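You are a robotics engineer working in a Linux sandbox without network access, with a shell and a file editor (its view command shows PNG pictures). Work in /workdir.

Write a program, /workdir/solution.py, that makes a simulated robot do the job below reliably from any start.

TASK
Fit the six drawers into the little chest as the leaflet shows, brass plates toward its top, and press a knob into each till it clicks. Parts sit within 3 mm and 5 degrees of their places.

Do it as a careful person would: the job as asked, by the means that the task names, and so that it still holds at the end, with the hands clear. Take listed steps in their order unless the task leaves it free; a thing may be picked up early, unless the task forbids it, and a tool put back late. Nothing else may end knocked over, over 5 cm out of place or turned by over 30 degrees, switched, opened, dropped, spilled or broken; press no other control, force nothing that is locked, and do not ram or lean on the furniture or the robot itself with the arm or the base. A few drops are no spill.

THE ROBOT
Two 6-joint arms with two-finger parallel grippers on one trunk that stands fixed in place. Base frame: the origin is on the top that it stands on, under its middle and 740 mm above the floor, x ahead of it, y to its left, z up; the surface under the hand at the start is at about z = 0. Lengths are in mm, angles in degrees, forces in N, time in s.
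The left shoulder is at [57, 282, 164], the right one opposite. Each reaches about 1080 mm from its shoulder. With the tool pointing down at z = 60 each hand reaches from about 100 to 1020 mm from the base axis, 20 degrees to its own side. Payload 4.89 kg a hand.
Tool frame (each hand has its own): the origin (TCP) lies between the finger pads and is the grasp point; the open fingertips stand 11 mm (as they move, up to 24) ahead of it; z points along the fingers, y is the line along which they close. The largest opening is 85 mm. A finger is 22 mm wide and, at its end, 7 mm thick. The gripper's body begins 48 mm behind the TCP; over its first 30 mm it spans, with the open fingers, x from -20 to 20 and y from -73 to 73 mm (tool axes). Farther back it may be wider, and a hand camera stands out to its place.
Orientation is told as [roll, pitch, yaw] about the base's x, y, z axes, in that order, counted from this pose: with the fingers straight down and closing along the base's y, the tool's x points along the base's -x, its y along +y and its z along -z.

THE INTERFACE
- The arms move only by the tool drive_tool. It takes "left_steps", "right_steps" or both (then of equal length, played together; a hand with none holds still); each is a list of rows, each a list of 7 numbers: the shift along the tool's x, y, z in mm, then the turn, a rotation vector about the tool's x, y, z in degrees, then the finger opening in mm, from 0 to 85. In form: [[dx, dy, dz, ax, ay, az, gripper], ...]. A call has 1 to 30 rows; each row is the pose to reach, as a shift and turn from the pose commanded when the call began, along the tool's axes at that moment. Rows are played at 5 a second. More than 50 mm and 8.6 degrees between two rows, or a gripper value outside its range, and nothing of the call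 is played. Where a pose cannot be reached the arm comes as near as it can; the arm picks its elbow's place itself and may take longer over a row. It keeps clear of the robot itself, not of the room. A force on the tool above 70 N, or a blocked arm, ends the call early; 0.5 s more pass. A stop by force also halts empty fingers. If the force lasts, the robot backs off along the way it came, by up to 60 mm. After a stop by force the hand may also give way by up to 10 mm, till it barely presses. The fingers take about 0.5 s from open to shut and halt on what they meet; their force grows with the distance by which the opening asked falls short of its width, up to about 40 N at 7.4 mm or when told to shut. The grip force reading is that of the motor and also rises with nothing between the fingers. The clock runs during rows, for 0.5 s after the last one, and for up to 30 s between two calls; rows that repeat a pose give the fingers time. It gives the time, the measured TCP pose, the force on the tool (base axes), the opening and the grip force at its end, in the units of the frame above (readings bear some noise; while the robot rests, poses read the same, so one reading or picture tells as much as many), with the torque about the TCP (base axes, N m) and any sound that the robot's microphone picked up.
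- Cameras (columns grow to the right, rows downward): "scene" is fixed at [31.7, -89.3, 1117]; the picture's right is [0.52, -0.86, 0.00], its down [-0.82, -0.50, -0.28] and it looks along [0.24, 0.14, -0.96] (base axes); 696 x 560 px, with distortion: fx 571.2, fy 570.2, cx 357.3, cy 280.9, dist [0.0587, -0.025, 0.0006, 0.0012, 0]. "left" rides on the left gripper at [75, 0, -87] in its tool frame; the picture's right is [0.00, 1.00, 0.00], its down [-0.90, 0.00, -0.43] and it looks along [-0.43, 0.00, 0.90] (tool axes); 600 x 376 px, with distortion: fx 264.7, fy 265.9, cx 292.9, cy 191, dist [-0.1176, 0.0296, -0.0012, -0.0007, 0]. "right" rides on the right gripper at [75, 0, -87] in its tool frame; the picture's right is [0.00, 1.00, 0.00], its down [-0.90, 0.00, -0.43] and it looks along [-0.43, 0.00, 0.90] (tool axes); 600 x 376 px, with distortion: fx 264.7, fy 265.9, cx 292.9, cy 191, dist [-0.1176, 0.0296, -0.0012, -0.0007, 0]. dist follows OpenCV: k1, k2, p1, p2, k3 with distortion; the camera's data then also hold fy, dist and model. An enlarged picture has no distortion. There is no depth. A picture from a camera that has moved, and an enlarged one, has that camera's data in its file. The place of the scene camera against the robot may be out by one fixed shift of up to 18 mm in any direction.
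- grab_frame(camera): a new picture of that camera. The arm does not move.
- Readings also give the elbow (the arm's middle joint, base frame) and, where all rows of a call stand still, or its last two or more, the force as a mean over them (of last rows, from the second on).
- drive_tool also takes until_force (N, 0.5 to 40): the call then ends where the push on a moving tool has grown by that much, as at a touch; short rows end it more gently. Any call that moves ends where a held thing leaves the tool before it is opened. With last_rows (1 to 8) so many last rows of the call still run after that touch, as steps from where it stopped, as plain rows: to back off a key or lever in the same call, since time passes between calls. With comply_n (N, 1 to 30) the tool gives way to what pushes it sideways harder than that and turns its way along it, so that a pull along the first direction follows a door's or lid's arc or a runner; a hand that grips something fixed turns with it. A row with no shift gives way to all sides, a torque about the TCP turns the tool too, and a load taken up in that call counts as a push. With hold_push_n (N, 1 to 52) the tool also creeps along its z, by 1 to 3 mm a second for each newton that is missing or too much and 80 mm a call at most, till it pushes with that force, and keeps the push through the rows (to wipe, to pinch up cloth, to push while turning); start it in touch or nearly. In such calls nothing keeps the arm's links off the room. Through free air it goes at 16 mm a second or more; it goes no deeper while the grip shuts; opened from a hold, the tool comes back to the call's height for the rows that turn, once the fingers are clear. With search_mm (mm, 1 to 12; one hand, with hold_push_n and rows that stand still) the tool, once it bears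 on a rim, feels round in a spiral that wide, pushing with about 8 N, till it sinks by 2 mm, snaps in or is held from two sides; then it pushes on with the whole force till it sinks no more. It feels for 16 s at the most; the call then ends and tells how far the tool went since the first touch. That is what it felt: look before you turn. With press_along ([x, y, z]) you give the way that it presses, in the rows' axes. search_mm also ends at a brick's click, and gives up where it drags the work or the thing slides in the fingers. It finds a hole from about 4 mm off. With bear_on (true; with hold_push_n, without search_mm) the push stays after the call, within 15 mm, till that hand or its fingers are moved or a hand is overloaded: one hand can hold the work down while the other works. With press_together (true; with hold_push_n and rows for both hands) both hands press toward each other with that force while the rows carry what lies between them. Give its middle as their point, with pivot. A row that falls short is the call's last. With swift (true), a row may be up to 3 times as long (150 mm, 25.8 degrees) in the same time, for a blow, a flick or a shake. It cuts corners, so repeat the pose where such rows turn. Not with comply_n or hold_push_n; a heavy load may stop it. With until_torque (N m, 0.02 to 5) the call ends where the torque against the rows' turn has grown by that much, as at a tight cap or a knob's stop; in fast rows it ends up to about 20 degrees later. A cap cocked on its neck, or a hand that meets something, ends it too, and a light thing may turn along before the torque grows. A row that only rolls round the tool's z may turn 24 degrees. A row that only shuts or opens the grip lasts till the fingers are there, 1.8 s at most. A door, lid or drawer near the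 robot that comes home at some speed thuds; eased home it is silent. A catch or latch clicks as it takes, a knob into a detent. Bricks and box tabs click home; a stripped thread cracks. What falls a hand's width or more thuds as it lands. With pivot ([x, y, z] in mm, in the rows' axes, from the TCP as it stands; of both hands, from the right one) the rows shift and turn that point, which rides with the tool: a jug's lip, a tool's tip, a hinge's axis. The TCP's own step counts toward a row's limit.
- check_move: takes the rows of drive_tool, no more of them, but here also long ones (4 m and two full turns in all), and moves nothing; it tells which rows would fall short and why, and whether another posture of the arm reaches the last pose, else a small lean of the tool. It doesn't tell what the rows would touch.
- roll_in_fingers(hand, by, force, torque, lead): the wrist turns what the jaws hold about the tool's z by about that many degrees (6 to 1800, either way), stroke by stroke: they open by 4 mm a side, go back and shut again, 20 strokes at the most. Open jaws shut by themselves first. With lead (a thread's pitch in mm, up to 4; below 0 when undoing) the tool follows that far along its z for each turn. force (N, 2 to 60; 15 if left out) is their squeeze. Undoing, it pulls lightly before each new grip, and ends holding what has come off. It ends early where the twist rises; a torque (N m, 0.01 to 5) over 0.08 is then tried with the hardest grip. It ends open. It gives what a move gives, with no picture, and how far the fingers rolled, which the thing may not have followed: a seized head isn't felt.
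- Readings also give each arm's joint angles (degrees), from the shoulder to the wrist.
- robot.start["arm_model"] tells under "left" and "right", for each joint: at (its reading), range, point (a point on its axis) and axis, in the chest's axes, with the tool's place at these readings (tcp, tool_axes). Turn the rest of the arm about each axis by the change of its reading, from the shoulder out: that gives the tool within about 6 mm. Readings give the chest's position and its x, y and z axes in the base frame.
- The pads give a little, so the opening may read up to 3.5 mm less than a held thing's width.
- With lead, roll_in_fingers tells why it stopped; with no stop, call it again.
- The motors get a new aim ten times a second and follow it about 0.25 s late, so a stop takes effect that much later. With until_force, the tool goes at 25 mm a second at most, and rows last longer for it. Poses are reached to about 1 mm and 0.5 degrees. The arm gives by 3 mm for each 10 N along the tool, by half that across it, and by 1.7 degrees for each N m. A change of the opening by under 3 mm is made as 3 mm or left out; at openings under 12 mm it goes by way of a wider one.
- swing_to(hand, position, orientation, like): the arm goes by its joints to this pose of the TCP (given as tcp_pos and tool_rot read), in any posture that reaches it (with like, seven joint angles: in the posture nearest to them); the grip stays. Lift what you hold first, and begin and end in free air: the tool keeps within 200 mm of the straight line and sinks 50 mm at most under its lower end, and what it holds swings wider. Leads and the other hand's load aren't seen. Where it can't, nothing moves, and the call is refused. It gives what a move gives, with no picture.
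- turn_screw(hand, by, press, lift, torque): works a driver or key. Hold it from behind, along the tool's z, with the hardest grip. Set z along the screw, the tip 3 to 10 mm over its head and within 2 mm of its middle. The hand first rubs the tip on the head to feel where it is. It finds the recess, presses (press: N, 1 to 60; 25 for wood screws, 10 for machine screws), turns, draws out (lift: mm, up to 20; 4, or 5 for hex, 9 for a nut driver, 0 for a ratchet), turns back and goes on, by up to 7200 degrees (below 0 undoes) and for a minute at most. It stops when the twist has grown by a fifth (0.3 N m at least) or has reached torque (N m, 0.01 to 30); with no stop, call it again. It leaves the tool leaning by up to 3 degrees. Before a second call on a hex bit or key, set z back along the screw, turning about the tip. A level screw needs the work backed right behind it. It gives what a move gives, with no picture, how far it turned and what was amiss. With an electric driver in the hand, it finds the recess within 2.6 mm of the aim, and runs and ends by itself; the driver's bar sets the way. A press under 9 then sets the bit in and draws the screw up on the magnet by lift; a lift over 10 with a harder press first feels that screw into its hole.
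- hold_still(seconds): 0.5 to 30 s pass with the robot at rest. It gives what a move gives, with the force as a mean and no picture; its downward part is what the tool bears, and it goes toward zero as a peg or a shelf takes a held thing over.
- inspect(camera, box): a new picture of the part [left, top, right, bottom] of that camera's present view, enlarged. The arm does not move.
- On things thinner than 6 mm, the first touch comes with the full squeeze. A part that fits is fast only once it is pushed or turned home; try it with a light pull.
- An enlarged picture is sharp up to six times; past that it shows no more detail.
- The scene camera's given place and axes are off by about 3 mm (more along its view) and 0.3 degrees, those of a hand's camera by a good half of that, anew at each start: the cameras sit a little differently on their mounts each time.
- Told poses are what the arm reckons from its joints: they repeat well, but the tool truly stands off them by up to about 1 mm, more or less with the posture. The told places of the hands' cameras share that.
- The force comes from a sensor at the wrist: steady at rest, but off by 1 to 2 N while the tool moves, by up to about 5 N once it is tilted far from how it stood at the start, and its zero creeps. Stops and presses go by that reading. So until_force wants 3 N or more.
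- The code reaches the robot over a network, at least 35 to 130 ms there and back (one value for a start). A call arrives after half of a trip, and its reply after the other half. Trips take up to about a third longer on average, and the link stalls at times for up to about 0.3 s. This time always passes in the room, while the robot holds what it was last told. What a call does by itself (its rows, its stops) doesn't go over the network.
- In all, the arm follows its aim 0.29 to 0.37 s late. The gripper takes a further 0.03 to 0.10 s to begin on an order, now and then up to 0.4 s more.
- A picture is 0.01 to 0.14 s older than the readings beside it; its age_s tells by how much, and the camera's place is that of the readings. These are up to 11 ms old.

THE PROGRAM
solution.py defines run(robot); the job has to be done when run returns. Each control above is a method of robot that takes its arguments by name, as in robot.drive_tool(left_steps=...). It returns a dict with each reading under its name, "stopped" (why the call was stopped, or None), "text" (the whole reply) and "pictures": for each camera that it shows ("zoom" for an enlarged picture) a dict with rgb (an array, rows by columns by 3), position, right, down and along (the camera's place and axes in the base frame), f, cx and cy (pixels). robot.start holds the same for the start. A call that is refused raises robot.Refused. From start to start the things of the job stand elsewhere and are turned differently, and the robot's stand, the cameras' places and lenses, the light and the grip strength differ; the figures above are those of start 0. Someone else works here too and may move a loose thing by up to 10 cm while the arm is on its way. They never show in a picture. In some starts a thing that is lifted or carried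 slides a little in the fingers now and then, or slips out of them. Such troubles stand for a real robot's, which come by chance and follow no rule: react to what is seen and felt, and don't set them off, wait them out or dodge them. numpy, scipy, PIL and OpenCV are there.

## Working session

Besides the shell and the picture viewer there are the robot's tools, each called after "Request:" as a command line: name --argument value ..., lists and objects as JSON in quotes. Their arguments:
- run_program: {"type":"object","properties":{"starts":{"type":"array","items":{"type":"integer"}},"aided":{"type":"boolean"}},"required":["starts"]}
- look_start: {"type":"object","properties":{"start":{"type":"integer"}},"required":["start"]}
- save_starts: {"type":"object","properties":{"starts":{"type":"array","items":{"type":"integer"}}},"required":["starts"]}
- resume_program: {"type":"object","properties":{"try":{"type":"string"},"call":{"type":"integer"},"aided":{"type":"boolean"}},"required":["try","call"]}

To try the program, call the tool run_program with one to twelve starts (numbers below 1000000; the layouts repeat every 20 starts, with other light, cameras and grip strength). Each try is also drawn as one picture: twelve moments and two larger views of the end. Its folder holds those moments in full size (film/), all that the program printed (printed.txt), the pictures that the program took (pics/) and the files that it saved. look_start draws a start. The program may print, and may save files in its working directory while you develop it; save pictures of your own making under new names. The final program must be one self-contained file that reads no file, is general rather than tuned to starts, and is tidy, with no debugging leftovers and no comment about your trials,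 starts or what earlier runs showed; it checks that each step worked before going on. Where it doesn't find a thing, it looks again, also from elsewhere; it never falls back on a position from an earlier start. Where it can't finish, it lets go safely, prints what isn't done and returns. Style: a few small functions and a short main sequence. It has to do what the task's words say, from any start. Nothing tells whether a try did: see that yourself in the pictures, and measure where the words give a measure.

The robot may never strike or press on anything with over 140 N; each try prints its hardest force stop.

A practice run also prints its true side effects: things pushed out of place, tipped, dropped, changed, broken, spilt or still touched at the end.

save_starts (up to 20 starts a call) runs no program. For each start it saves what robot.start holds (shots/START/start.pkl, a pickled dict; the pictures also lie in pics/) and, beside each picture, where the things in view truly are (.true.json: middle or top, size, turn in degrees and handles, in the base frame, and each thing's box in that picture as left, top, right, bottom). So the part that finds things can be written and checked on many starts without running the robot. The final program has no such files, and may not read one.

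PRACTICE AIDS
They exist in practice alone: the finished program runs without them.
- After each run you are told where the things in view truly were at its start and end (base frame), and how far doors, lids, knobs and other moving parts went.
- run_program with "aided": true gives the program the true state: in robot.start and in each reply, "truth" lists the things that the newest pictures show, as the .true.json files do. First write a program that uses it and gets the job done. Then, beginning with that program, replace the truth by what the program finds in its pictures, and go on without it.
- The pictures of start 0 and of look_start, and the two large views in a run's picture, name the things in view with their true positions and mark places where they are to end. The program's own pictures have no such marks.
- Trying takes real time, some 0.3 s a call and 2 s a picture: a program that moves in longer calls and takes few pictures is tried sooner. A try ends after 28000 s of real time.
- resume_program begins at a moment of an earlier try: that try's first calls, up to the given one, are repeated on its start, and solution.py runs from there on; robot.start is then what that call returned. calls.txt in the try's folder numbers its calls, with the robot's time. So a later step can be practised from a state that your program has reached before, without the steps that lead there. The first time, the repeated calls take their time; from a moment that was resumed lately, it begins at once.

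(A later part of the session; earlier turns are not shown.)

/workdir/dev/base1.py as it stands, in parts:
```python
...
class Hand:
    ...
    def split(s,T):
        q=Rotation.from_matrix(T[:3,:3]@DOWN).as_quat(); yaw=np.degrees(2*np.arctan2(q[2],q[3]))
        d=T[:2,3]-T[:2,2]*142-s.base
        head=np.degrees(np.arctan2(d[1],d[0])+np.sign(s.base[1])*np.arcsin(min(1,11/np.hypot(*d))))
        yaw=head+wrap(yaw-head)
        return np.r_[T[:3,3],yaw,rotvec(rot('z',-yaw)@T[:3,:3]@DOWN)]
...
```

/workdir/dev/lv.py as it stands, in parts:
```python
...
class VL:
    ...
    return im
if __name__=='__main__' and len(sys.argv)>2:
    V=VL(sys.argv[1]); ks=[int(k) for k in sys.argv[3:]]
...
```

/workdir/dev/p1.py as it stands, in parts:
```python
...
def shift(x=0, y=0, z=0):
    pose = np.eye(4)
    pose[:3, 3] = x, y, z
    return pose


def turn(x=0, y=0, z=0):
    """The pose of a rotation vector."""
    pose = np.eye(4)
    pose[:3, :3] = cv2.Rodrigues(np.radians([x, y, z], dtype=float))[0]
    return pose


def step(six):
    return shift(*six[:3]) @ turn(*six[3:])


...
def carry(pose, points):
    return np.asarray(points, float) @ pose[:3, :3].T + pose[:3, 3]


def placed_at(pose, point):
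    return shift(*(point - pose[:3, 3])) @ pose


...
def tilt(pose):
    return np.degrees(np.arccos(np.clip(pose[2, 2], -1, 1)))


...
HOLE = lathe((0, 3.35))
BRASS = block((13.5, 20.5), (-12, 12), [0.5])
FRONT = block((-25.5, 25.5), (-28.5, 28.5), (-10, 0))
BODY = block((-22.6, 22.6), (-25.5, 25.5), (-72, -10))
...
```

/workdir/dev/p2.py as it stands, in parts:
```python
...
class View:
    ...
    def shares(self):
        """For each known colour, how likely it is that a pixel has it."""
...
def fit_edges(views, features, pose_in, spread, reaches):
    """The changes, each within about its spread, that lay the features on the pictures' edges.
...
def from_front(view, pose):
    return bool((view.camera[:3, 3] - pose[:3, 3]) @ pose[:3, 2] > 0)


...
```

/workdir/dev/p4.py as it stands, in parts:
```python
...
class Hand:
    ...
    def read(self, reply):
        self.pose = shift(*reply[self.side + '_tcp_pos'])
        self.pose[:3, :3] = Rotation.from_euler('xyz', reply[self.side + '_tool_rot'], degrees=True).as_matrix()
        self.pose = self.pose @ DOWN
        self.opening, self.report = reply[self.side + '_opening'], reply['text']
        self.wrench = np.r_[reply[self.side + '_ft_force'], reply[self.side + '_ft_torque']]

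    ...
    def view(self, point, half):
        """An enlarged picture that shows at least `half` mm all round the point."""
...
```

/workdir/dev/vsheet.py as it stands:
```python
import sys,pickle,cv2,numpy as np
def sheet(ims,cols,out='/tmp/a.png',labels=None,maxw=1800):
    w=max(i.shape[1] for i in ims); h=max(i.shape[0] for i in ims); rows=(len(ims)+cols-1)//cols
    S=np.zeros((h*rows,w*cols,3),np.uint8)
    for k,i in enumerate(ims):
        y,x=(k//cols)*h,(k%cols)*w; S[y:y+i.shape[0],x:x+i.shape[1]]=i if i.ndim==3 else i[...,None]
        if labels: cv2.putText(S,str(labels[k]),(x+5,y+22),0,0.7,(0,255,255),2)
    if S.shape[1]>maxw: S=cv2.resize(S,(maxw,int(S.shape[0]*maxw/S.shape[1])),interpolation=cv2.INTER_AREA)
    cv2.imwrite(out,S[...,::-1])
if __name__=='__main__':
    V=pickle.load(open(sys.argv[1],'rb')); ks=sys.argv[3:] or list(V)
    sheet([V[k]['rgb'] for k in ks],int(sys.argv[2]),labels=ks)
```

View /tmp/a.png

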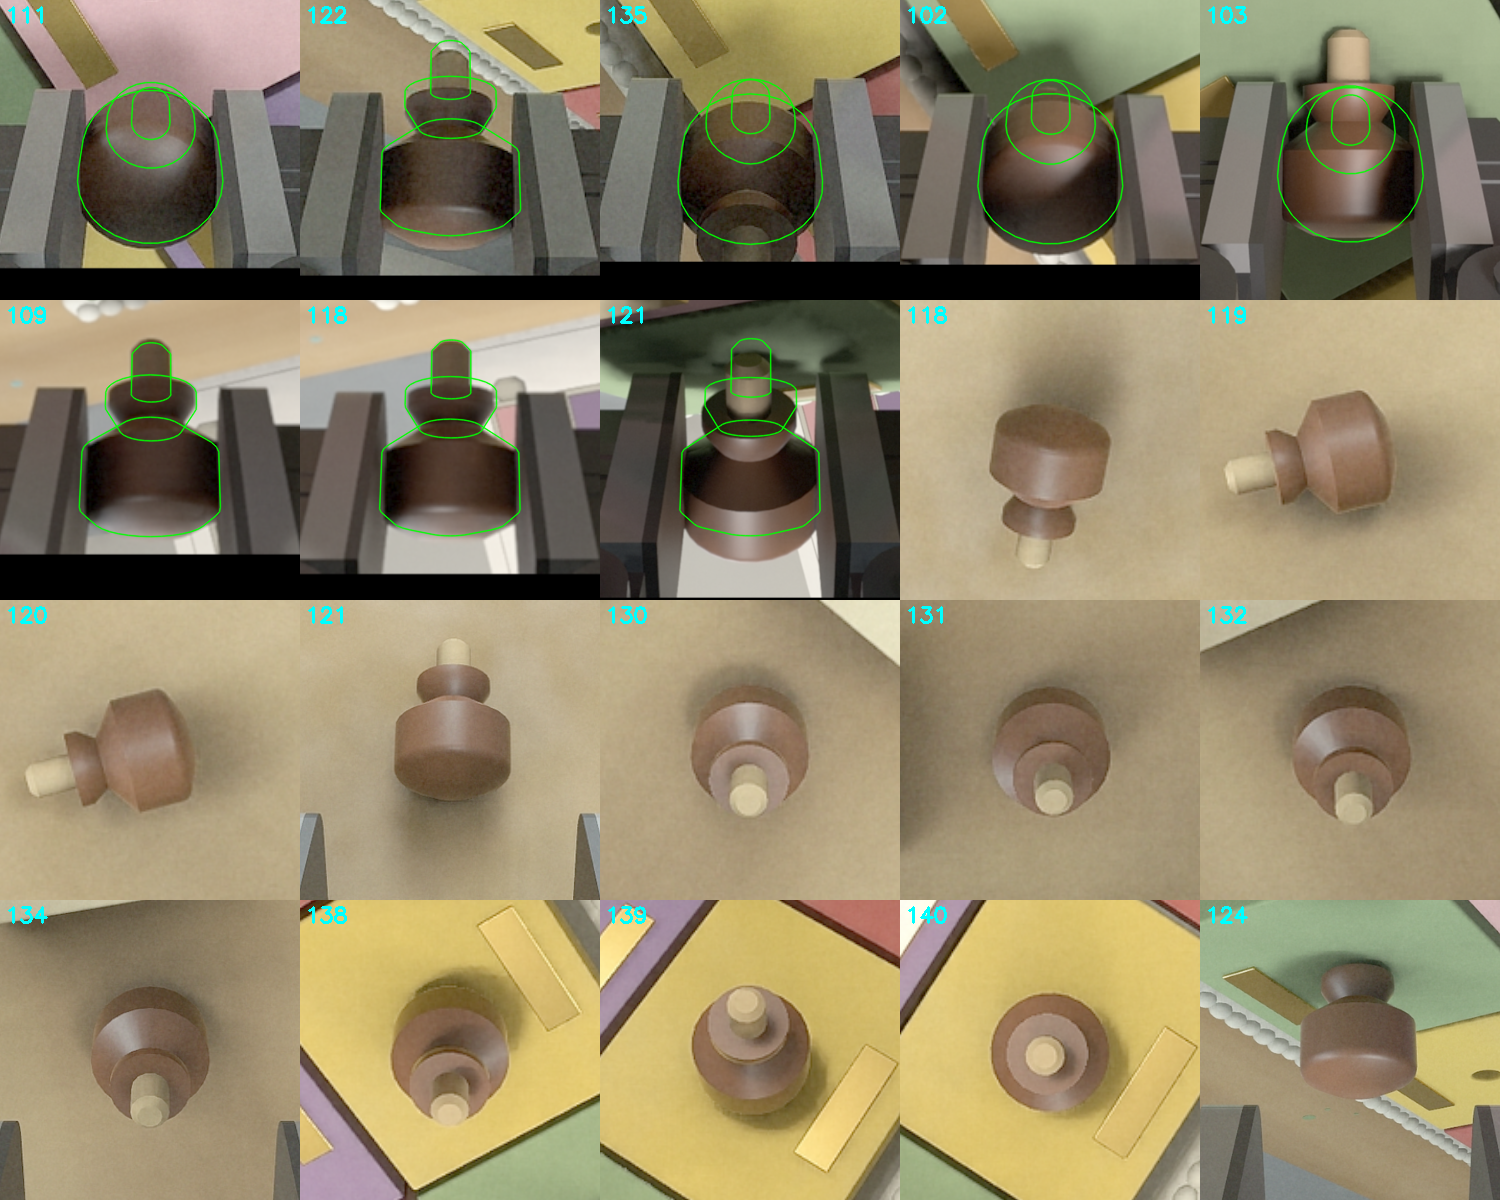

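```bash
cd /workdir && for r in 012_start107 012_start104 012_start109 010_start100; do grep -B1 '^# pressed' runs/$r/log.txt | grep -v '^--' | paste - - | sed -E 's/.*(tilt [0-9]+)>.*F (\[[^]]*\]) o ([0-9.]*) feel/\1 \2 \3/' | cut -c1-330 | head -7; echo; done
```

```text
tilt 12 [-0.20 -1.4 2.2] 19.5 ['the right tool went since the first touch: [2.2, 5.5, -11.0]', 'stopped in row 5 (right hand): it sank and bears again, or is held from two sides; the commanded pose is now the measured one']	# pressed False [-6.2 0.67 1.0 -0.30 0.77 0.02] v102
tilt 36 [-0.80 -3.6 8.5] 19.5 ['the left tool went since the first touch: [-3.9, 3.0, -4.1]']	# pressed False [2.1 0.33 -4.6 -0.80 -0.50 -1.5] v109
tilt 36 [-4.2 -1.9 11.0] 19.5 ['the left tool went since the first touch: [0.2, 4.1, -4.3]']	# pressed False [1.3 3.6 -1.4 0.11 -1.2 0.01] v111
tilt 42 [0.60 1.6 10.2] 19.5 ['the left tool went since the first touch: [1.7, 2.3, -2.4]']	# pressed False [-3.5 2.6 -3.5 -0.86 -0.61 -0.96] v118
tilt 46 [0.40 1.5 4.2] 19.5 ['the left tool went since the first touch: [3.7, -2.3, -6.1]', 'stopped in row 5 (left hand): it sank and bears again, or is held from two sides; the commanded pose is now the measured one']	# pressed False [-3.7 -0.31 2.5 0.12 -4.8 0.29] v120
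tilt 38 [3.4 -0.70 9.1] 19.5 ['the left tool went since the first touch: [-0.4, -0.3, 0.0]']	# pressed False [-2.7 -0.30 -3.7 -0.00 -0.44 -0.24] v122
tilt 38 [-2.2 2.0 8.1] 19.5 ["left hand out of reach, approached as far as the arm can: row 5 (row 5: the arm would meet the robot's body; short by 0.0 mm and 0.0 degrees)", 'the left tool went since the first touch: [-2.8, -1.4, -7.6]', 'stopped in row 5 (left hand): it sank and bears again, or is held from two sides; the comma

tilt 8 [0.60 -0.10 2.3] 19.5 ['the right tool went since the first touch: [0.4, 0.5, -11.5]', 'head pan, tilt: [2.7, 65.4]', 'heard: snap', 'stopped in row 5 (right hand): it sank and bears again, or is held from two sides; the commanded pose is now the measured one']	# pressed True [-1.5 0.23 2.7 0.11 0.23 -0.19] v111
tilt 40 [4.6 3.9 6.2] 19.5 ['the right tool went since the first touch: [-0.7, 0.3, -0.9]', 'head pan, tilt: [2.7, 65.4]']	# pressed False [-0.72 0.28 -0.76 -1.0 -1.5 -0.56] v122
tilt 12 [2.8 3.0 8.7] 19.1 ['the right tool went since the first touch: [1.2, -0.1, -2.4]', 'head pan, tilt: [2.7, 65.4]']	# pressed False [-2.0 -0.63 7.1 -0.07 -0.35 0.79] v135
tilt 9 [-0.10 -0.30 0.20] 19.1 ['the left tool went since the first touch: [3.1, -6.0, -13.7]', 'head pan, tilt: [2.7, 65.4]', 'stopped in row 5 (left hand): it sank and bears again, or is held from two sides; the commanded pose is now the measured one']	# pressed False [-8.1 -4.0 -4.8 0.31 1.1 0.01] v213
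tilt 6 [-2.3 1.9 1.7] 19.1 ['the left tool went since the first touch: [-0.1, 0.3, -5.4]', 'head pan, tilt: [2.7, 65.4]', 'stopped in row 5 (left hand): it sank and bears again, or is held from two sides; the commanded pose is now the measured one']	# pressed False [0.91 -0.07 -4.5 -0.08 0.00 0.01] v215
tilt 9 [-1.5 4.8 8.4] 19.1 ['the left tool went since the first touch: [-0.3, 0.2, 0.0]', 'head pan, tilt: [2.7, 65.4]']	# pressed False [2.0 -0.67 -6.1 -0.04 -0.11 -0.98] v217

tilt 42 [1.0 -0.40 1.2] 19.5 ['the right tool went since the first touch: [1.8, -1.2, -1.1]', 'stopped in row 5 (right hand): it sank and bears again, or is held from two sides; the commanded pose is now the measured one']	# pressed False [-0.60 -1.4 0.73 1.1 -3.7 2.0] v148
tilt 36 [-0.10 -1.0 6.4] 19.5 ['the right tool went since the first touch: [0.7, 4.3, -4.4]']	# pressed False [-3.9 3.5 -0.21 0.10 -0.23 0.61] v182
tilt 31 [0.50 -4.5 5.3] 19.5 ['the right tool went since the first touch: [-3.1, 2.0, -3.0]']	# pressed False [0.31 3.1 -2.8 0.25 -0.64 -0.05] v184
tilt 29 [2.4 -3.8 7.6] 19.5 ['the right tool went since the first touch: [-0.4, -0.4, 0.0]']	# pressed False [-1.5 -0.34 -3.4 0.56 -0.03 0.63] v186
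tilt 21 [0.50 -0.10 1.5] 19.5 ['the right tool went since the first touch: [-2.5, 0.6, -10.9]', 'heard: snap', 'stopped in row 5 (right hand): it sank and bears again, or is held from two sides; the commanded pose is now the measured one']	# pressed True [3.1 1.5 2.9 0.34 -1.7 0.58] v215

tilt 7 [0.40 0.60 -0.20] 19.6 ['the right tool went since the first touch: [0.6, -1.8, -1.8]', 'heard: snap', 'stopped in row 5 (right hand): it sank and bears again, or is held from two sides; the commanded pose is now the measured one']	# pressed True [0.90 -1.7 -0.37 -0.76 -1.1 -0.34] v59
tilt 5 [0.50 -1.6 1.0] 19.6 ['the right tool went since the first touch: [-0.3, 2.2, -1.7]', 'heard: snap', 'stopped in row 5 (right hand): it sank and bears again, or is held from two sides; the commanded pose is now the measured one']	# pressed True [-1.5 1.2 0.22 0.70 1.2 -0.24] v62
tilt 4 [-1.5 0.30 2.6] 19.6 ['the right tool went since the first touch: [2.6, -1.7, -1.7]', 'heard: snap', 'stopped in row 5 (right hand): it sank and bears again, or is held from two sides; the commanded pose is now the measured one']	# pressed True [-0.16 -2.7 0.09 -1.8 0.28 -0.58] v65
tilt 9 [-0.30 0.10 2.0] 19.6 ['the left tool went since the first touch: [-1.5, -1.8, -2.3]', 'heard: snap', 'stopped in row 5 (left hand): it sank and bears again, or is held from two sides; the commanded pose is now the measured one']	# pressed True [-0.19 -1.7 0.46 -1.7 0.86 -0.53] v68
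tilt 15 [-0.10 -1.0 1.9] 19.6 ['the left tool went since the first touch: [0.8, 2.1, -2.5]', 'heard: snap', 'stopped in row 5 (left hand): it sank and bears again, or is held from two sides; the commanded pose is now the measured one']	# pressed True [0.31 1.9 1.3 1.4 0.49 0.52] v71
tilt 19 [-0.20 -0.60 1.2] 19.9 ['the left tool went since the first touch: [-0.9, 1.3, -3.1]', 'heard: snap', 'stopped in row 5 (left hand): it sank and bears again, or is held from two sides; the commanded pose is now the measured one']	# pressed True [0.75 0.36 1.6 0.97 -0.23 0.67] v74
```

```bash
cd /workdir && cat > /tmp/t.py <<'EOF'
exec(open('/workdir/dev/lv.py').read().replace('__main__','x'))
FACE=FRONT[FRONT[:,2]==0]
def refine2(views, colour, guess, spread, reaches, body, axes, face):
    def features(view, pose):
        paint = view.shares[colour] + (view.glare / 2 if colour == 'pink' else 0)
        return [(HOLE, view.shade), (BRASS, None)] * from_front(view, pose) + [(FRONT, paint)] + [(BODY, None)] * body
    def features2(view, pose):
        paint = view.shares[colour] + (view.glare / 2 if colour == 'pink' else 0)
        return [(HOLE, view.shade), (BRASS, None),(FACE,None)] * from_front(view, pose) + [(FRONT, paint)] + [(BODY, None)] * body
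    def pose_in(change, view=None): return frame @ step(change) @ local
    frame = placed_at(axes, guess[:3, 3]); local = inv(frame) @ guess
    change, share = fit_edges(views, features2 if face else features, pose_in, spread, reaches)
    return pose_in(change), share
rng=np.random.default_rng(0)
res={}
cases=[]
for run in ('103','106','107','109'):
    V=VL('012_start'+run); L=[l for l in open(f'/workdir/runs/012_start{run}/log.txt') if l.startswith('# load') and 'knob' not in l]
    for l in L[:14]:
        k=int(l.split()[-1][1:]); v=V[k]; col=l.split()[2]; T=v.p['tool']; g=T@v.p['held']
        if tilt(g)>20: continue
        fits=[refine2([v],col,placed_at(T,g[:3,3])@shift(dx,0,dz)@turn(y=p)@inv(placed_at(T,g[:3,3]))@g,(3,1,3,1,3,1),(2,1,1),True,T,True) for dx,dz,p in((0,0,0),(1,2.5,3),(-1,-2.5,-3),(1,2.5,-3),(-1,-2.5,3),(0,3,0),(0,6,0))]
        P,s=max(fits,key=lambda f:f[1]); cases.append((v,col,T,P,s))
print(np.round([c[-1] for c in cases],2))
for name,face,reaches in (('plain5',0,(5,2.5,1.5,1)),('face5',1,(5,2.5,1.5,1)),('plain2',0,(2.5,1.5,1)),('face2',1,(2.5,1.5,1))):
    out=[];rng=np.random.default_rng(0)
    for v,col,T,P,s in cases:
        for amp in (0.3,1.5):
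            F=placed_at(T,P[:3,3]); g=F@step(rng.normal(size=6)*np.array([1,.3,2,.2,1.5,.2])*amp)@inv(F)@P
            Q,sh=refine2([v],col,g,(3,1,3,1,3,1),reaches,True,T,face)
            out.append((norm(carry(inv(P)@Q,(0,0,-72))[:2]),sh))
    o=np.array(out); bad=o[:,0]>1
    print(name,'bad small',bad[::2].sum(),'bad large',bad[1::2].sum(),'of',len(cases),'good share',np.percentile(o[~bad,1],[0,10,50]),'bad share',np.sort(o[bad,1])[-4:])
EOF
python3 /tmp/t.py
```

```text
[0.88 0.98 0.96 0.97 0.97 0.98 0.98 0.97 0.7  0.98 0.97 0.98 0.98 0.98 0.98 0.98 0.98 0.98 0.98 0.98 0.98 0.97 0.98 0.67 0.98 0.98 0.98 0.97 0.97 0.97 0.97 0.98 0.98 0.98 0.97 0.96 0.98 0.97 0.96
 0.97 0.97 0.96 0.98 0.98 0.79 0.98 0.98 0.94 0.98 0.98 0.98 0.98 0.98 0.98 0.98]
plain5 bad small 6 bad large 7 of 55 good share [0.73 0.96 0.97] bad share [0.88 0.9  0.97 0.97]
face5 bad small 2 bad large 4 of 55 good share [0.79 0.96 0.98] bad share [0.66 0.95 0.97 0.97]
plain2 bad small 2 bad large 15 of 55 good share [0.42 0.96 0.97] bad share [0.88 0.9  0.9  0.97]
face2 bad small 2 bad large 14 of 55 good share [0.51 0.96 0.98] bad share [0.73 0.85 0.89 0.97]
```

```bash
cd /workdir; ls; ls dev; wc -l dev/*.py; cat dev/build.sh; cat dev/p1.py
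```

```text
dev
pics
runs
shots
solution.py
start0
aided.py
base0.py
base1.py
build.sh
cols.py
drop.py
ed.py
ev.sh
fake.py
fit1.py
hooks.py
lv.py
meas.py
meas2.py
off.py
p1.py
p2.py
p3.py
p4.py
p5.py
sheet.py
t_edge.py
t_like.py
t_like2.py
t_tone.py
t_tone2.py
tone.py
vsheet.py
    97 dev/aided.py
    49 dev/base0.py
    80 dev/base1.py
    48 dev/cols.py
    33 dev/drop.py
     8 dev/ed.py
    64 dev/fake.py
    33 dev/fit1.py
    50 dev/hooks.py
    25 dev/lv.py
    60 dev/meas.py
    33 dev/meas2.py
    40 dev/off.py
   134 dev/p1.py
   233 dev/p2.py
   141 dev/p3.py
   177 dev/p4.py
   602 dev/p5.py
    10 dev/sheet.py
    14 dev/t_edge.py
    20 dev/t_like.py
    21 dev/t_like2.py
    19 dev/t_tone.py
    19 dev/t_tone2.py
    23 dev/tone.py
    12 dev/vsheet.py
  2045 total
#!/bin/bash
cd /workdir; cat dev/p1.py dev/p2.py dev/p3.py dev/p4.py dev/p5.py dev/hooks.py "$@" > solution.py; python3 -c "import ast;ast.parse(open('solution.py').read())"; python3 -m pyflakes solution.py 2>/dev/null; wc -l solution.py
"""Fit six drawers into the little chest as its leaflet shows and press a knob into each.

Lengths are in mm and angles in degrees; poses are 4x4 matrices in the base frame.
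"""
from contextlib import suppress
from dataclasses import dataclass, replace
from functools import cache, cached_property
from itertools import chain, islice, pairwise, permutations, product

import cv2
import numpy as np
from numpy.linalg import inv, norm
from scipy.ndimage import gaussian_filter1d
from scipy.optimize import least_squares
from scipy.spatial.transform import Rotation


# ---------------------------------------------------------------- poses

def shift(x=0, y=0, z=0):
    pose = np.eye(4)
    pose[:3, 3] = x, y, z
    return pose


def turn(x=0, y=0, z=0):
    """The pose of a rotation vector."""
    pose = np.eye(4)
    pose[:3, :3] = cv2.Rodrigues(np.radians([x, y, z], dtype=float))[0]
    return pose


def step(six):
    return shift(*six[:3]) @ turn(*six[3:])


def six_of(pose):
    return np.r_[pose[:3, 3], Rotation.from_matrix(pose[:3, :3]).as_rotvec(degrees=True)]


def carry(pose, points):
    return np.asarray(points, float) @ pose[:3, :3].T + pose[:3, 3]


def placed_at(pose, point):
    return shift(*(point - pose[:3, 3])) @ pose


def level(pose):
    return shift(*pose[:3, 3]) @ turn(z=bearing(pose[:, 0]))


def bearing(vector):
    return np.degrees(np.arctan2(vector[1], vector[0]))


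def tilt(pose):
    return np.degrees(np.arccos(np.clip(pose[2, 2], -1, 1)))


def wrap(angle):
    return (angle + 180) % 360 - 180


DOWN = np.diag([-1.0, 1, -1, 1])


def tool(point, yaw=0, lean=0):
    """A tool pose; a positive lean raises the camera's side."""
    return shift(*point) @ turn(z=yaw) @ turn(y=lean) @ DOWN


# ---------------------------------------------------------------- the kit

def block(xs, ys, zs):
    return np.array(list(product(xs, ys, zs)), float)


def lathe(*rings):
    """Points on circles (height, radius) about the z axis."""
    angles = np.radians(np.arange(0, 360, 12))
    return np.array([(r * np.cos(a), r * np.sin(a), z) for z, r in rings for a in angles])


@dataclass(eq=False)
class Shape:
    """A part as convex pieces. In its place, its z points out of the chest and its x to the chest's top."""
    painted: list       # the pieces in the part's colour
    marks: list         # other colours on its front
    bare: list          # plain wood behind the painted pieces
    middle: float       # z of the middle of the paint
    size: float         # how far the paint reaches from there
    round: bool

    @cached_property
    def points(self):
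        return np.concatenate(self.painted + self.bare)


HOLE = lathe((0, 3.35))
BRASS = block((13.5, 20.5), (-12, 12), [0.5])
FRONT = block((-25.5, 25.5), (-28.5, 28.5), (-10, 0))
BODY = block((-22.6, 22.6), (-25.5, 25.5), (-72, -10))
WALLS = [BODY[BODY[:, 0] < 0], BODY[BODY[:, 1] < 0], BODY[BODY[:, 1] > 0], BODY[BODY[:, 2] < -10]]
DRAWER = Shape([FRONT], [HOLE, BRASS], WALLS, middle=-5, size=39, round=False)

HEAD = lathe((-8.3, 4.7), (-4.4, 10), (3.8, 10), (5.5, 8), (6.7, 3.5))
COLLAR = lathe((-14, 6.85), (-11.8, 6.85), (-8.3, 4.7))
PEG = lathe((-21.7, 2), (-20.5, 3), (-14, 3))
KNOB = Shape([HEAD, COLLAR], [], [PEG], middle=-1.5, size=14, round=True)

# The chest's frame lies in the middle of its rim; the board and the racks are fixed to it.
RIM_Z, BOARD_Z = 86, 15
CELL = block((-23.25, 23.25), (-26.25, 26.25), [0])
CELLS = [shift(x, y) for x in (-26.75, 26.75) for y in (0, 59.5, -59.5)]       # the lower row first
DRAWER_IN_CELL, KNOB_IN_DRAWER = shift(z=10), shift(z=14)
SLOTS = [shift(-34.5, side * y, -45) for side in (-1, 1) for y in (200, 270, 340)]
BOARD = block((-100, 251), (-430, 430), (-86, -71))
FIXTURES = [BOARD,
            block((-57, 57), (-93, 93), (-71, 0)),          # carcass
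            block((57, 66), (-99, 99), (-71, 6)),           # cornice
            block((-77, -57), (-85, 85), (-71, -2)),        # feet
            block((-70, 76), (-104, 104), (-71, -52)),      # cradle
            block((-53, -16), (182, 358), (-71, -59)),      # racks
            block((-53, -16), (-358, -182), (-71, -59))]

# The leaflet's frame lies in the middle of its view from above, with x up the sheet.
SHEET = block((-70, 232), (-78, 350), (-10, 2))
SHEET_SLOPE, PANEL_Z = 63, 61

# Colours as (log red/green, log blue/green), with grey at zero.
PAINTS = dict(blue=(-0.32, 0.30), purple=(0.26, 0.34), pink=(0.36, 0.04),
              red=(0.81, -0.08), yellow=(0.24, -0.88), green=(-0.16, -0.39))
TINTS = dict(PAINTS, knob=(0.42, -0.21), wood=(0.27, -0.38))
```

```bash
cd /workdir; cat dev/p2.py
```

```text
# ---------------------------------------------------------------- pictures

def tints_of(rgb):
    rgb = cv2.GaussianBlur(rgb, (0, 0), 0.8)
    levels = np.log(rgb + 2) - 0.1 * np.log(270 - rgb)      # undoes the fading of bright tones
    return levels[..., [0, 2]] - levels[..., 1:2]


def colour_cast(views):
    """A camera's cast, from the wooden board that fills much of these views."""
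    tints = np.concatenate([tints_of(view.rgb).reshape(-1, 2) for view in views])
    wood = np.array(TINTS['wood'])
    for radius in (0.25, 0.15, 0.1, 0.1):
        wood = np.median(tints[norm(tints - wood, axis=1) < radius], axis=0)
    return wood - TINTS['wood']


def fill(mask, pixels, value):
    hull = cv2.convexHull(np.rint(np.clip(pixels, -9999, 9999) * 16).astype(np.int32))
    cv2.fillConvexPoly(mask, hull, value, cv2.LINE_8, 4)


def sample(image, pixels):
    flat = pixels.reshape(len(pixels), -1, 2).astype(np.float32)
    values = cv2.remap(image, flat, None, cv2.INTER_LINEAR, borderMode=cv2.BORDER_REPLICATE)
    return values.reshape(pixels.shape[:-1] + image.shape[2:])


@dataclass(eq=False)
class View:
    """An undistorted picture and its camera."""
    rgb: np.ndarray
    camera: np.ndarray
    focal: float
    centre: np.ndarray
    cast: np.ndarray
    blockers: list      # convex pieces that stand in front of the scene
    whites: list = ()   # convex pieces that are known to be white

    def project(self, points):
        local = (points - self.camera[:3, 3]) @ self.camera[:3, :3]
        return self.centre + self.focal * local[..., :2] / np.maximum(local[..., 2:], 1)

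    def ray(self, pixel):
        way = self.camera[:3, :3] @ np.r_[(pixel - self.centre) / self.focal, 1]
        return way / norm(way)

    def at_height(self, pixel, z):
        way = self.ray(pixel)
        return self.camera[:3, 3] + way * (z - self.camera[2, 3]) / way[2]

    def scale(self, point):
        """Pixels for each mm at this point."""
        return self.focal / ((point - self.camera[:3, 3]) @ self.camera[:3, 2])

    def around(self, point, half, size=96):
        """A small square cut-out that reaches `half` mm from the point."""
        zoom = size / (2 * half * self.scale(point))
        offset = size / 2 - zoom * self.project(point)
        rgb = cv2.GaussianBlur(self.rgb, (0, 0), max(0.3, 0.4 / zoom))
        rgb = cv2.warpAffine(rgb, np.c_[zoom * np.eye(2), offset], (size, size))
        return replace(self, rgb=rgb, focal=zoom * self.focal, centre=zoom * self.centre + offset)

    def flattened(self, image, plane, size):
        """The image as it lies on the plane's x and y, one mm to a pixel, centred on its origin."""
        x, y = np.meshgrid(np.arange(size[0]) - size[0] // 2, np.arange(size[1]) - size[1] // 2)
        pixels = self.project(carry(plane, np.stack([x, y, 0 * x], axis=-1)))
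        return cv2.remap(image, np.float32(pixels), None, cv2.INTER_LINEAR)

    def covered(self, pieces):
        """1 where these convex pieces are."""
        mask = np.zeros(self.rgb.shape[:2], np.float32)
        for piece in pieces:
            fill(mask, self.project(piece), 1)
        return mask

    @cached_property
    def free(self):
        """1 where the scene is seen."""
        return self.rgb.any(axis=2) * (1 - self.covered(self.blockers))

    @cached_property
    def glare(self):
        return np.clip((self.rgb.min(axis=2) - 215) / 20, 0, 1)

    @cached_property
    def shade(self):
        return -np.log(cv2.GaussianBlur(self.rgb.mean(axis=2), (0, 0), 0.8) + 4)

    @cached_property
    def tints(self):
        return tints_of(self.rgb) - np.float32(self.cast)

    @cached_property
    def shares(self):
        """For each known colour, how likely it is that a pixel has it."""
        tints = self.tints
        cost = dict(grey=(norm(tints - np.float32([0.02, -0.03]), axis=2) / 0.075) ** 2)
        for name, (red, blue) in TINTS.items():
            strength = np.hypot(red, blue)
            along = tints @ np.float32([red, blue]) / strength ** 2
            across = tints @ np.float32([-blue, red]) / strength
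            slack = dict(pink=0.3, knob=0.3, wood=0.35).get(name, 0.2)
            cost[name] = (across / (0.045 + 0.04 * strength)) ** 2 + ((along - 1) / slack) ** 2
        odds = {name: np.exp(-value / 2).astype(np.float32) for name, value in cost.items()}
        total = sum(odds.values()) + 0.002
        shares = {name: value / total * self.free for name, value in odds.items()}
        washed_out = self.glare * self.free * (1 - self.covered(self.whites))      # befalls the palest paint
        return dict(shares, pink=np.maximum(shares['pink'], washed_out))

    def blobs(self, colour):
        """(pixel, area) of the patches of this colour."""
        mask = cv2.morphologyEx(np.uint8(self.shares[colour] > 0.5), cv2.MORPH_OPEN, np.ones((3, 3)))
        _, _, stats, pixels = cv2.connectedComponentsWithStats(mask)
        return list(zip(pixels[1:], stats[1:, cv2.CC_STAT_AREA]))


# ---------------------------------------------------------------- poses from edges

def outline(view, pose, piece, spacing=6):
    """Points on the outline of a convex piece, and their outward normals in the picture."""
    pixels = view.project(carry(pose, piece))
    ring = cv2.convexHull(np.float32(pixels), returnPoints=False)[:, 0]
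    ring = np.r_[ring, ring[0]]
    sides = np.diff(pixels[ring], axis=0)
    run = np.r_[0, np.cumsum(norm(sides, axis=1) + 1e-6)]
    count = int(np.clip(run[-1] / spacing, 12, 120))
    at = (np.arange(count) + 0.5) * run[-1] / count
    along = sides[np.searchsorted(run, at) - 1]
    normals = along[:, ::-1] * [1, -1] / (norm(along, axis=1, keepdims=True) + 1e-6)
    return np.stack([np.interp(at, run, piece[ring, axis]) for axis in range(3)], axis=1), normals


def nearest_edges(view, pixels, normals, reach, cue):
    """The best edge within reach along each normal, and its weight. The cue is higher on its inside."""
    steps = np.arange(-reach - 4, reach + 4.1, 0.5)
    lines = pixels[:, None] + normals[:, None] * steps[:, None]
    band = lines[:, :, None] + (normals[:, ::-1] * [1, -1])[:, None, None] * np.arange(-2, 3)[:, None]
    slope = norm(gaussian_filter1d(np.sqrt(sample(view.rgb, band).mean(axis=2) + 2), 2, axis=1, order=1), axis=2)
    merit = slope * (slope >= np.roll(slope, 1, 1)) * (slope >= np.roll(slope, -1, 1)) * (abs(steps) <= reach)
    if cue is not None:
        cues = sample(cue, band).mean(axis=2)
        merit *= np.clip(2 * (np.roll(cues, 6, 1) - np.roll(cues, -6, 1)), 0, 1)
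    rows = np.arange(len(pixels))
    best = np.clip((merit * np.exp(-(steps / reach) ** 2 / 2)).argmax(axis=1), 1, len(steps) - 2)
    before, peak, after = (slope[rows, best + k] for k in (-1, 0, 1))
    offset = steps[best] + np.clip(0.25 * (after - before) / (2 * peak - before - after + 1e-9), -0.5, 0.5)
    return pixels + normals * offset[:, None], np.clip(merit[rows, best] / 0.08 - 0.25, 0, 1)


def match_edges(view, pose, features, reach):
    """Model points, found edge points, normals and weights; each feature hides those after it."""
    free = cv2.erode(view.free, np.ones((5, 5)), borderValue=0)
    matches = []
    for piece, cue in features:
        points, normals = outline(view, pose, piece)
        pixels = view.project(carry(pose, points))
        seen = sample(free, pixels[:, None])[:, 0] > 0.99
        found, weights = nearest_edges(view, pixels, normals, max(2, reach * view.scale(pose[:3, 3])), cue)
        matches.append([values[seen] for values in (points, found, normals, weights)])
        fill(free, view.project(carry(pose, piece)), 0)
    return [np.concatenate(values) for values in zip(*matches)]


def fit_edges(views, features, pose_in, spread, reaches):
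    """The changes, each within about its spread, that lay the features on the pictures' edges.

    pose_in(changes, view) gives the model's pose and features(view, pose) its (piece, cue) pairs.
    Also returns the share of the outline that has an edge under it.
    """
    spread = np.array(spread, float)
    units = np.zeros(len(spread))

    def misses(units, view, points, found, normals):
        pose = pose_in(units * spread, view)
        return ((view.project(carry(pose, points)) - found) * normals).sum(axis=1) / view.scale(pose[:3, 3])

    for reach in reaches:
        poses = [pose_in(units * spread, view) for view in views]
        matches = [match_edges(view, pose, features(view, pose), reach) for view, pose in zip(views, poses)]
        slack = max(0.25, reach / 4)

        def residuals(units):
            errors = [misses(units, view, *match[:3]) / slack for view, match in zip(views, matches)]
            robust = [np.sign(e) * np.sqrt(np.log1p(e * e) * match[3] / 4) for e, match in zip(errors, matches)]
            return np.concatenate(robust + [units])

        units = least_squares(residuals, units, method='lm', max_nfev=150).x
    hits = np.concatenate([(abs(misses(units, view, *match[:3])) < 0.7) * (match[3] > 0.3)
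                           for view, match in zip(views, matches)])
    return units * spread, hits.sum() / (len(hits) + 3)


def shape_of(colour):
    return KNOB if colour == 'knob' else DRAWER


def from_front(view, pose):
    return bool((view.camera[:3, 3] - pose[:3, 3]) @ pose[:3, 2] > 0)


def refine(views, colour, guess, spread=(4, 4, 4, 8, 8, 8), reaches=(4, 2, 1, 1), body=False, axes=np.eye(4)):
    """A part's pose near the guess, from its edges. The spread is given along the axes."""
    def features(view, pose):
        if colour == 'knob':
            return [(piece, view.shade / 2 + view.shares[colour]) for piece in (HEAD, COLLAR)]
        paint = view.shares[colour] + (view.glare / 2 if colour == 'pink' else 0)
        return [(HOLE, view.shade), (BRASS, None)] * from_front(view, pose) + [(FRONT, paint)] + [(BODY, None)] * body

    def pose_in(change, view=None):
        return frame @ step(change) @ local

    frame = placed_at(axes, guess[:3, 3])
    local = inv(frame) @ guess
    change, share = fit_edges(views, features, pose_in, spread, reaches)
    return pose_in(change), share


def refine_chest(views, guess, cells, spread, reaches=(3, 1.5, 1)):
    """The chest's pose near the guess from its open cells, and the correction of the camera's mount.

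    The spread has six values for the chest and six for the mount.
    """
    def pose_in(change, view):
        return view.camera @ inv(step(change[6:])) @ inv(view.camera) @ guess @ step(change[:6])

    def features(view, pose):
        return [(carry(cell, CELL), 2 * view.shade) for cell in cells]

    change, share = fit_edges(views, features, pose_in, spread, reaches)
    return guess @ step(change[:6]), step(change[6:]), share
```

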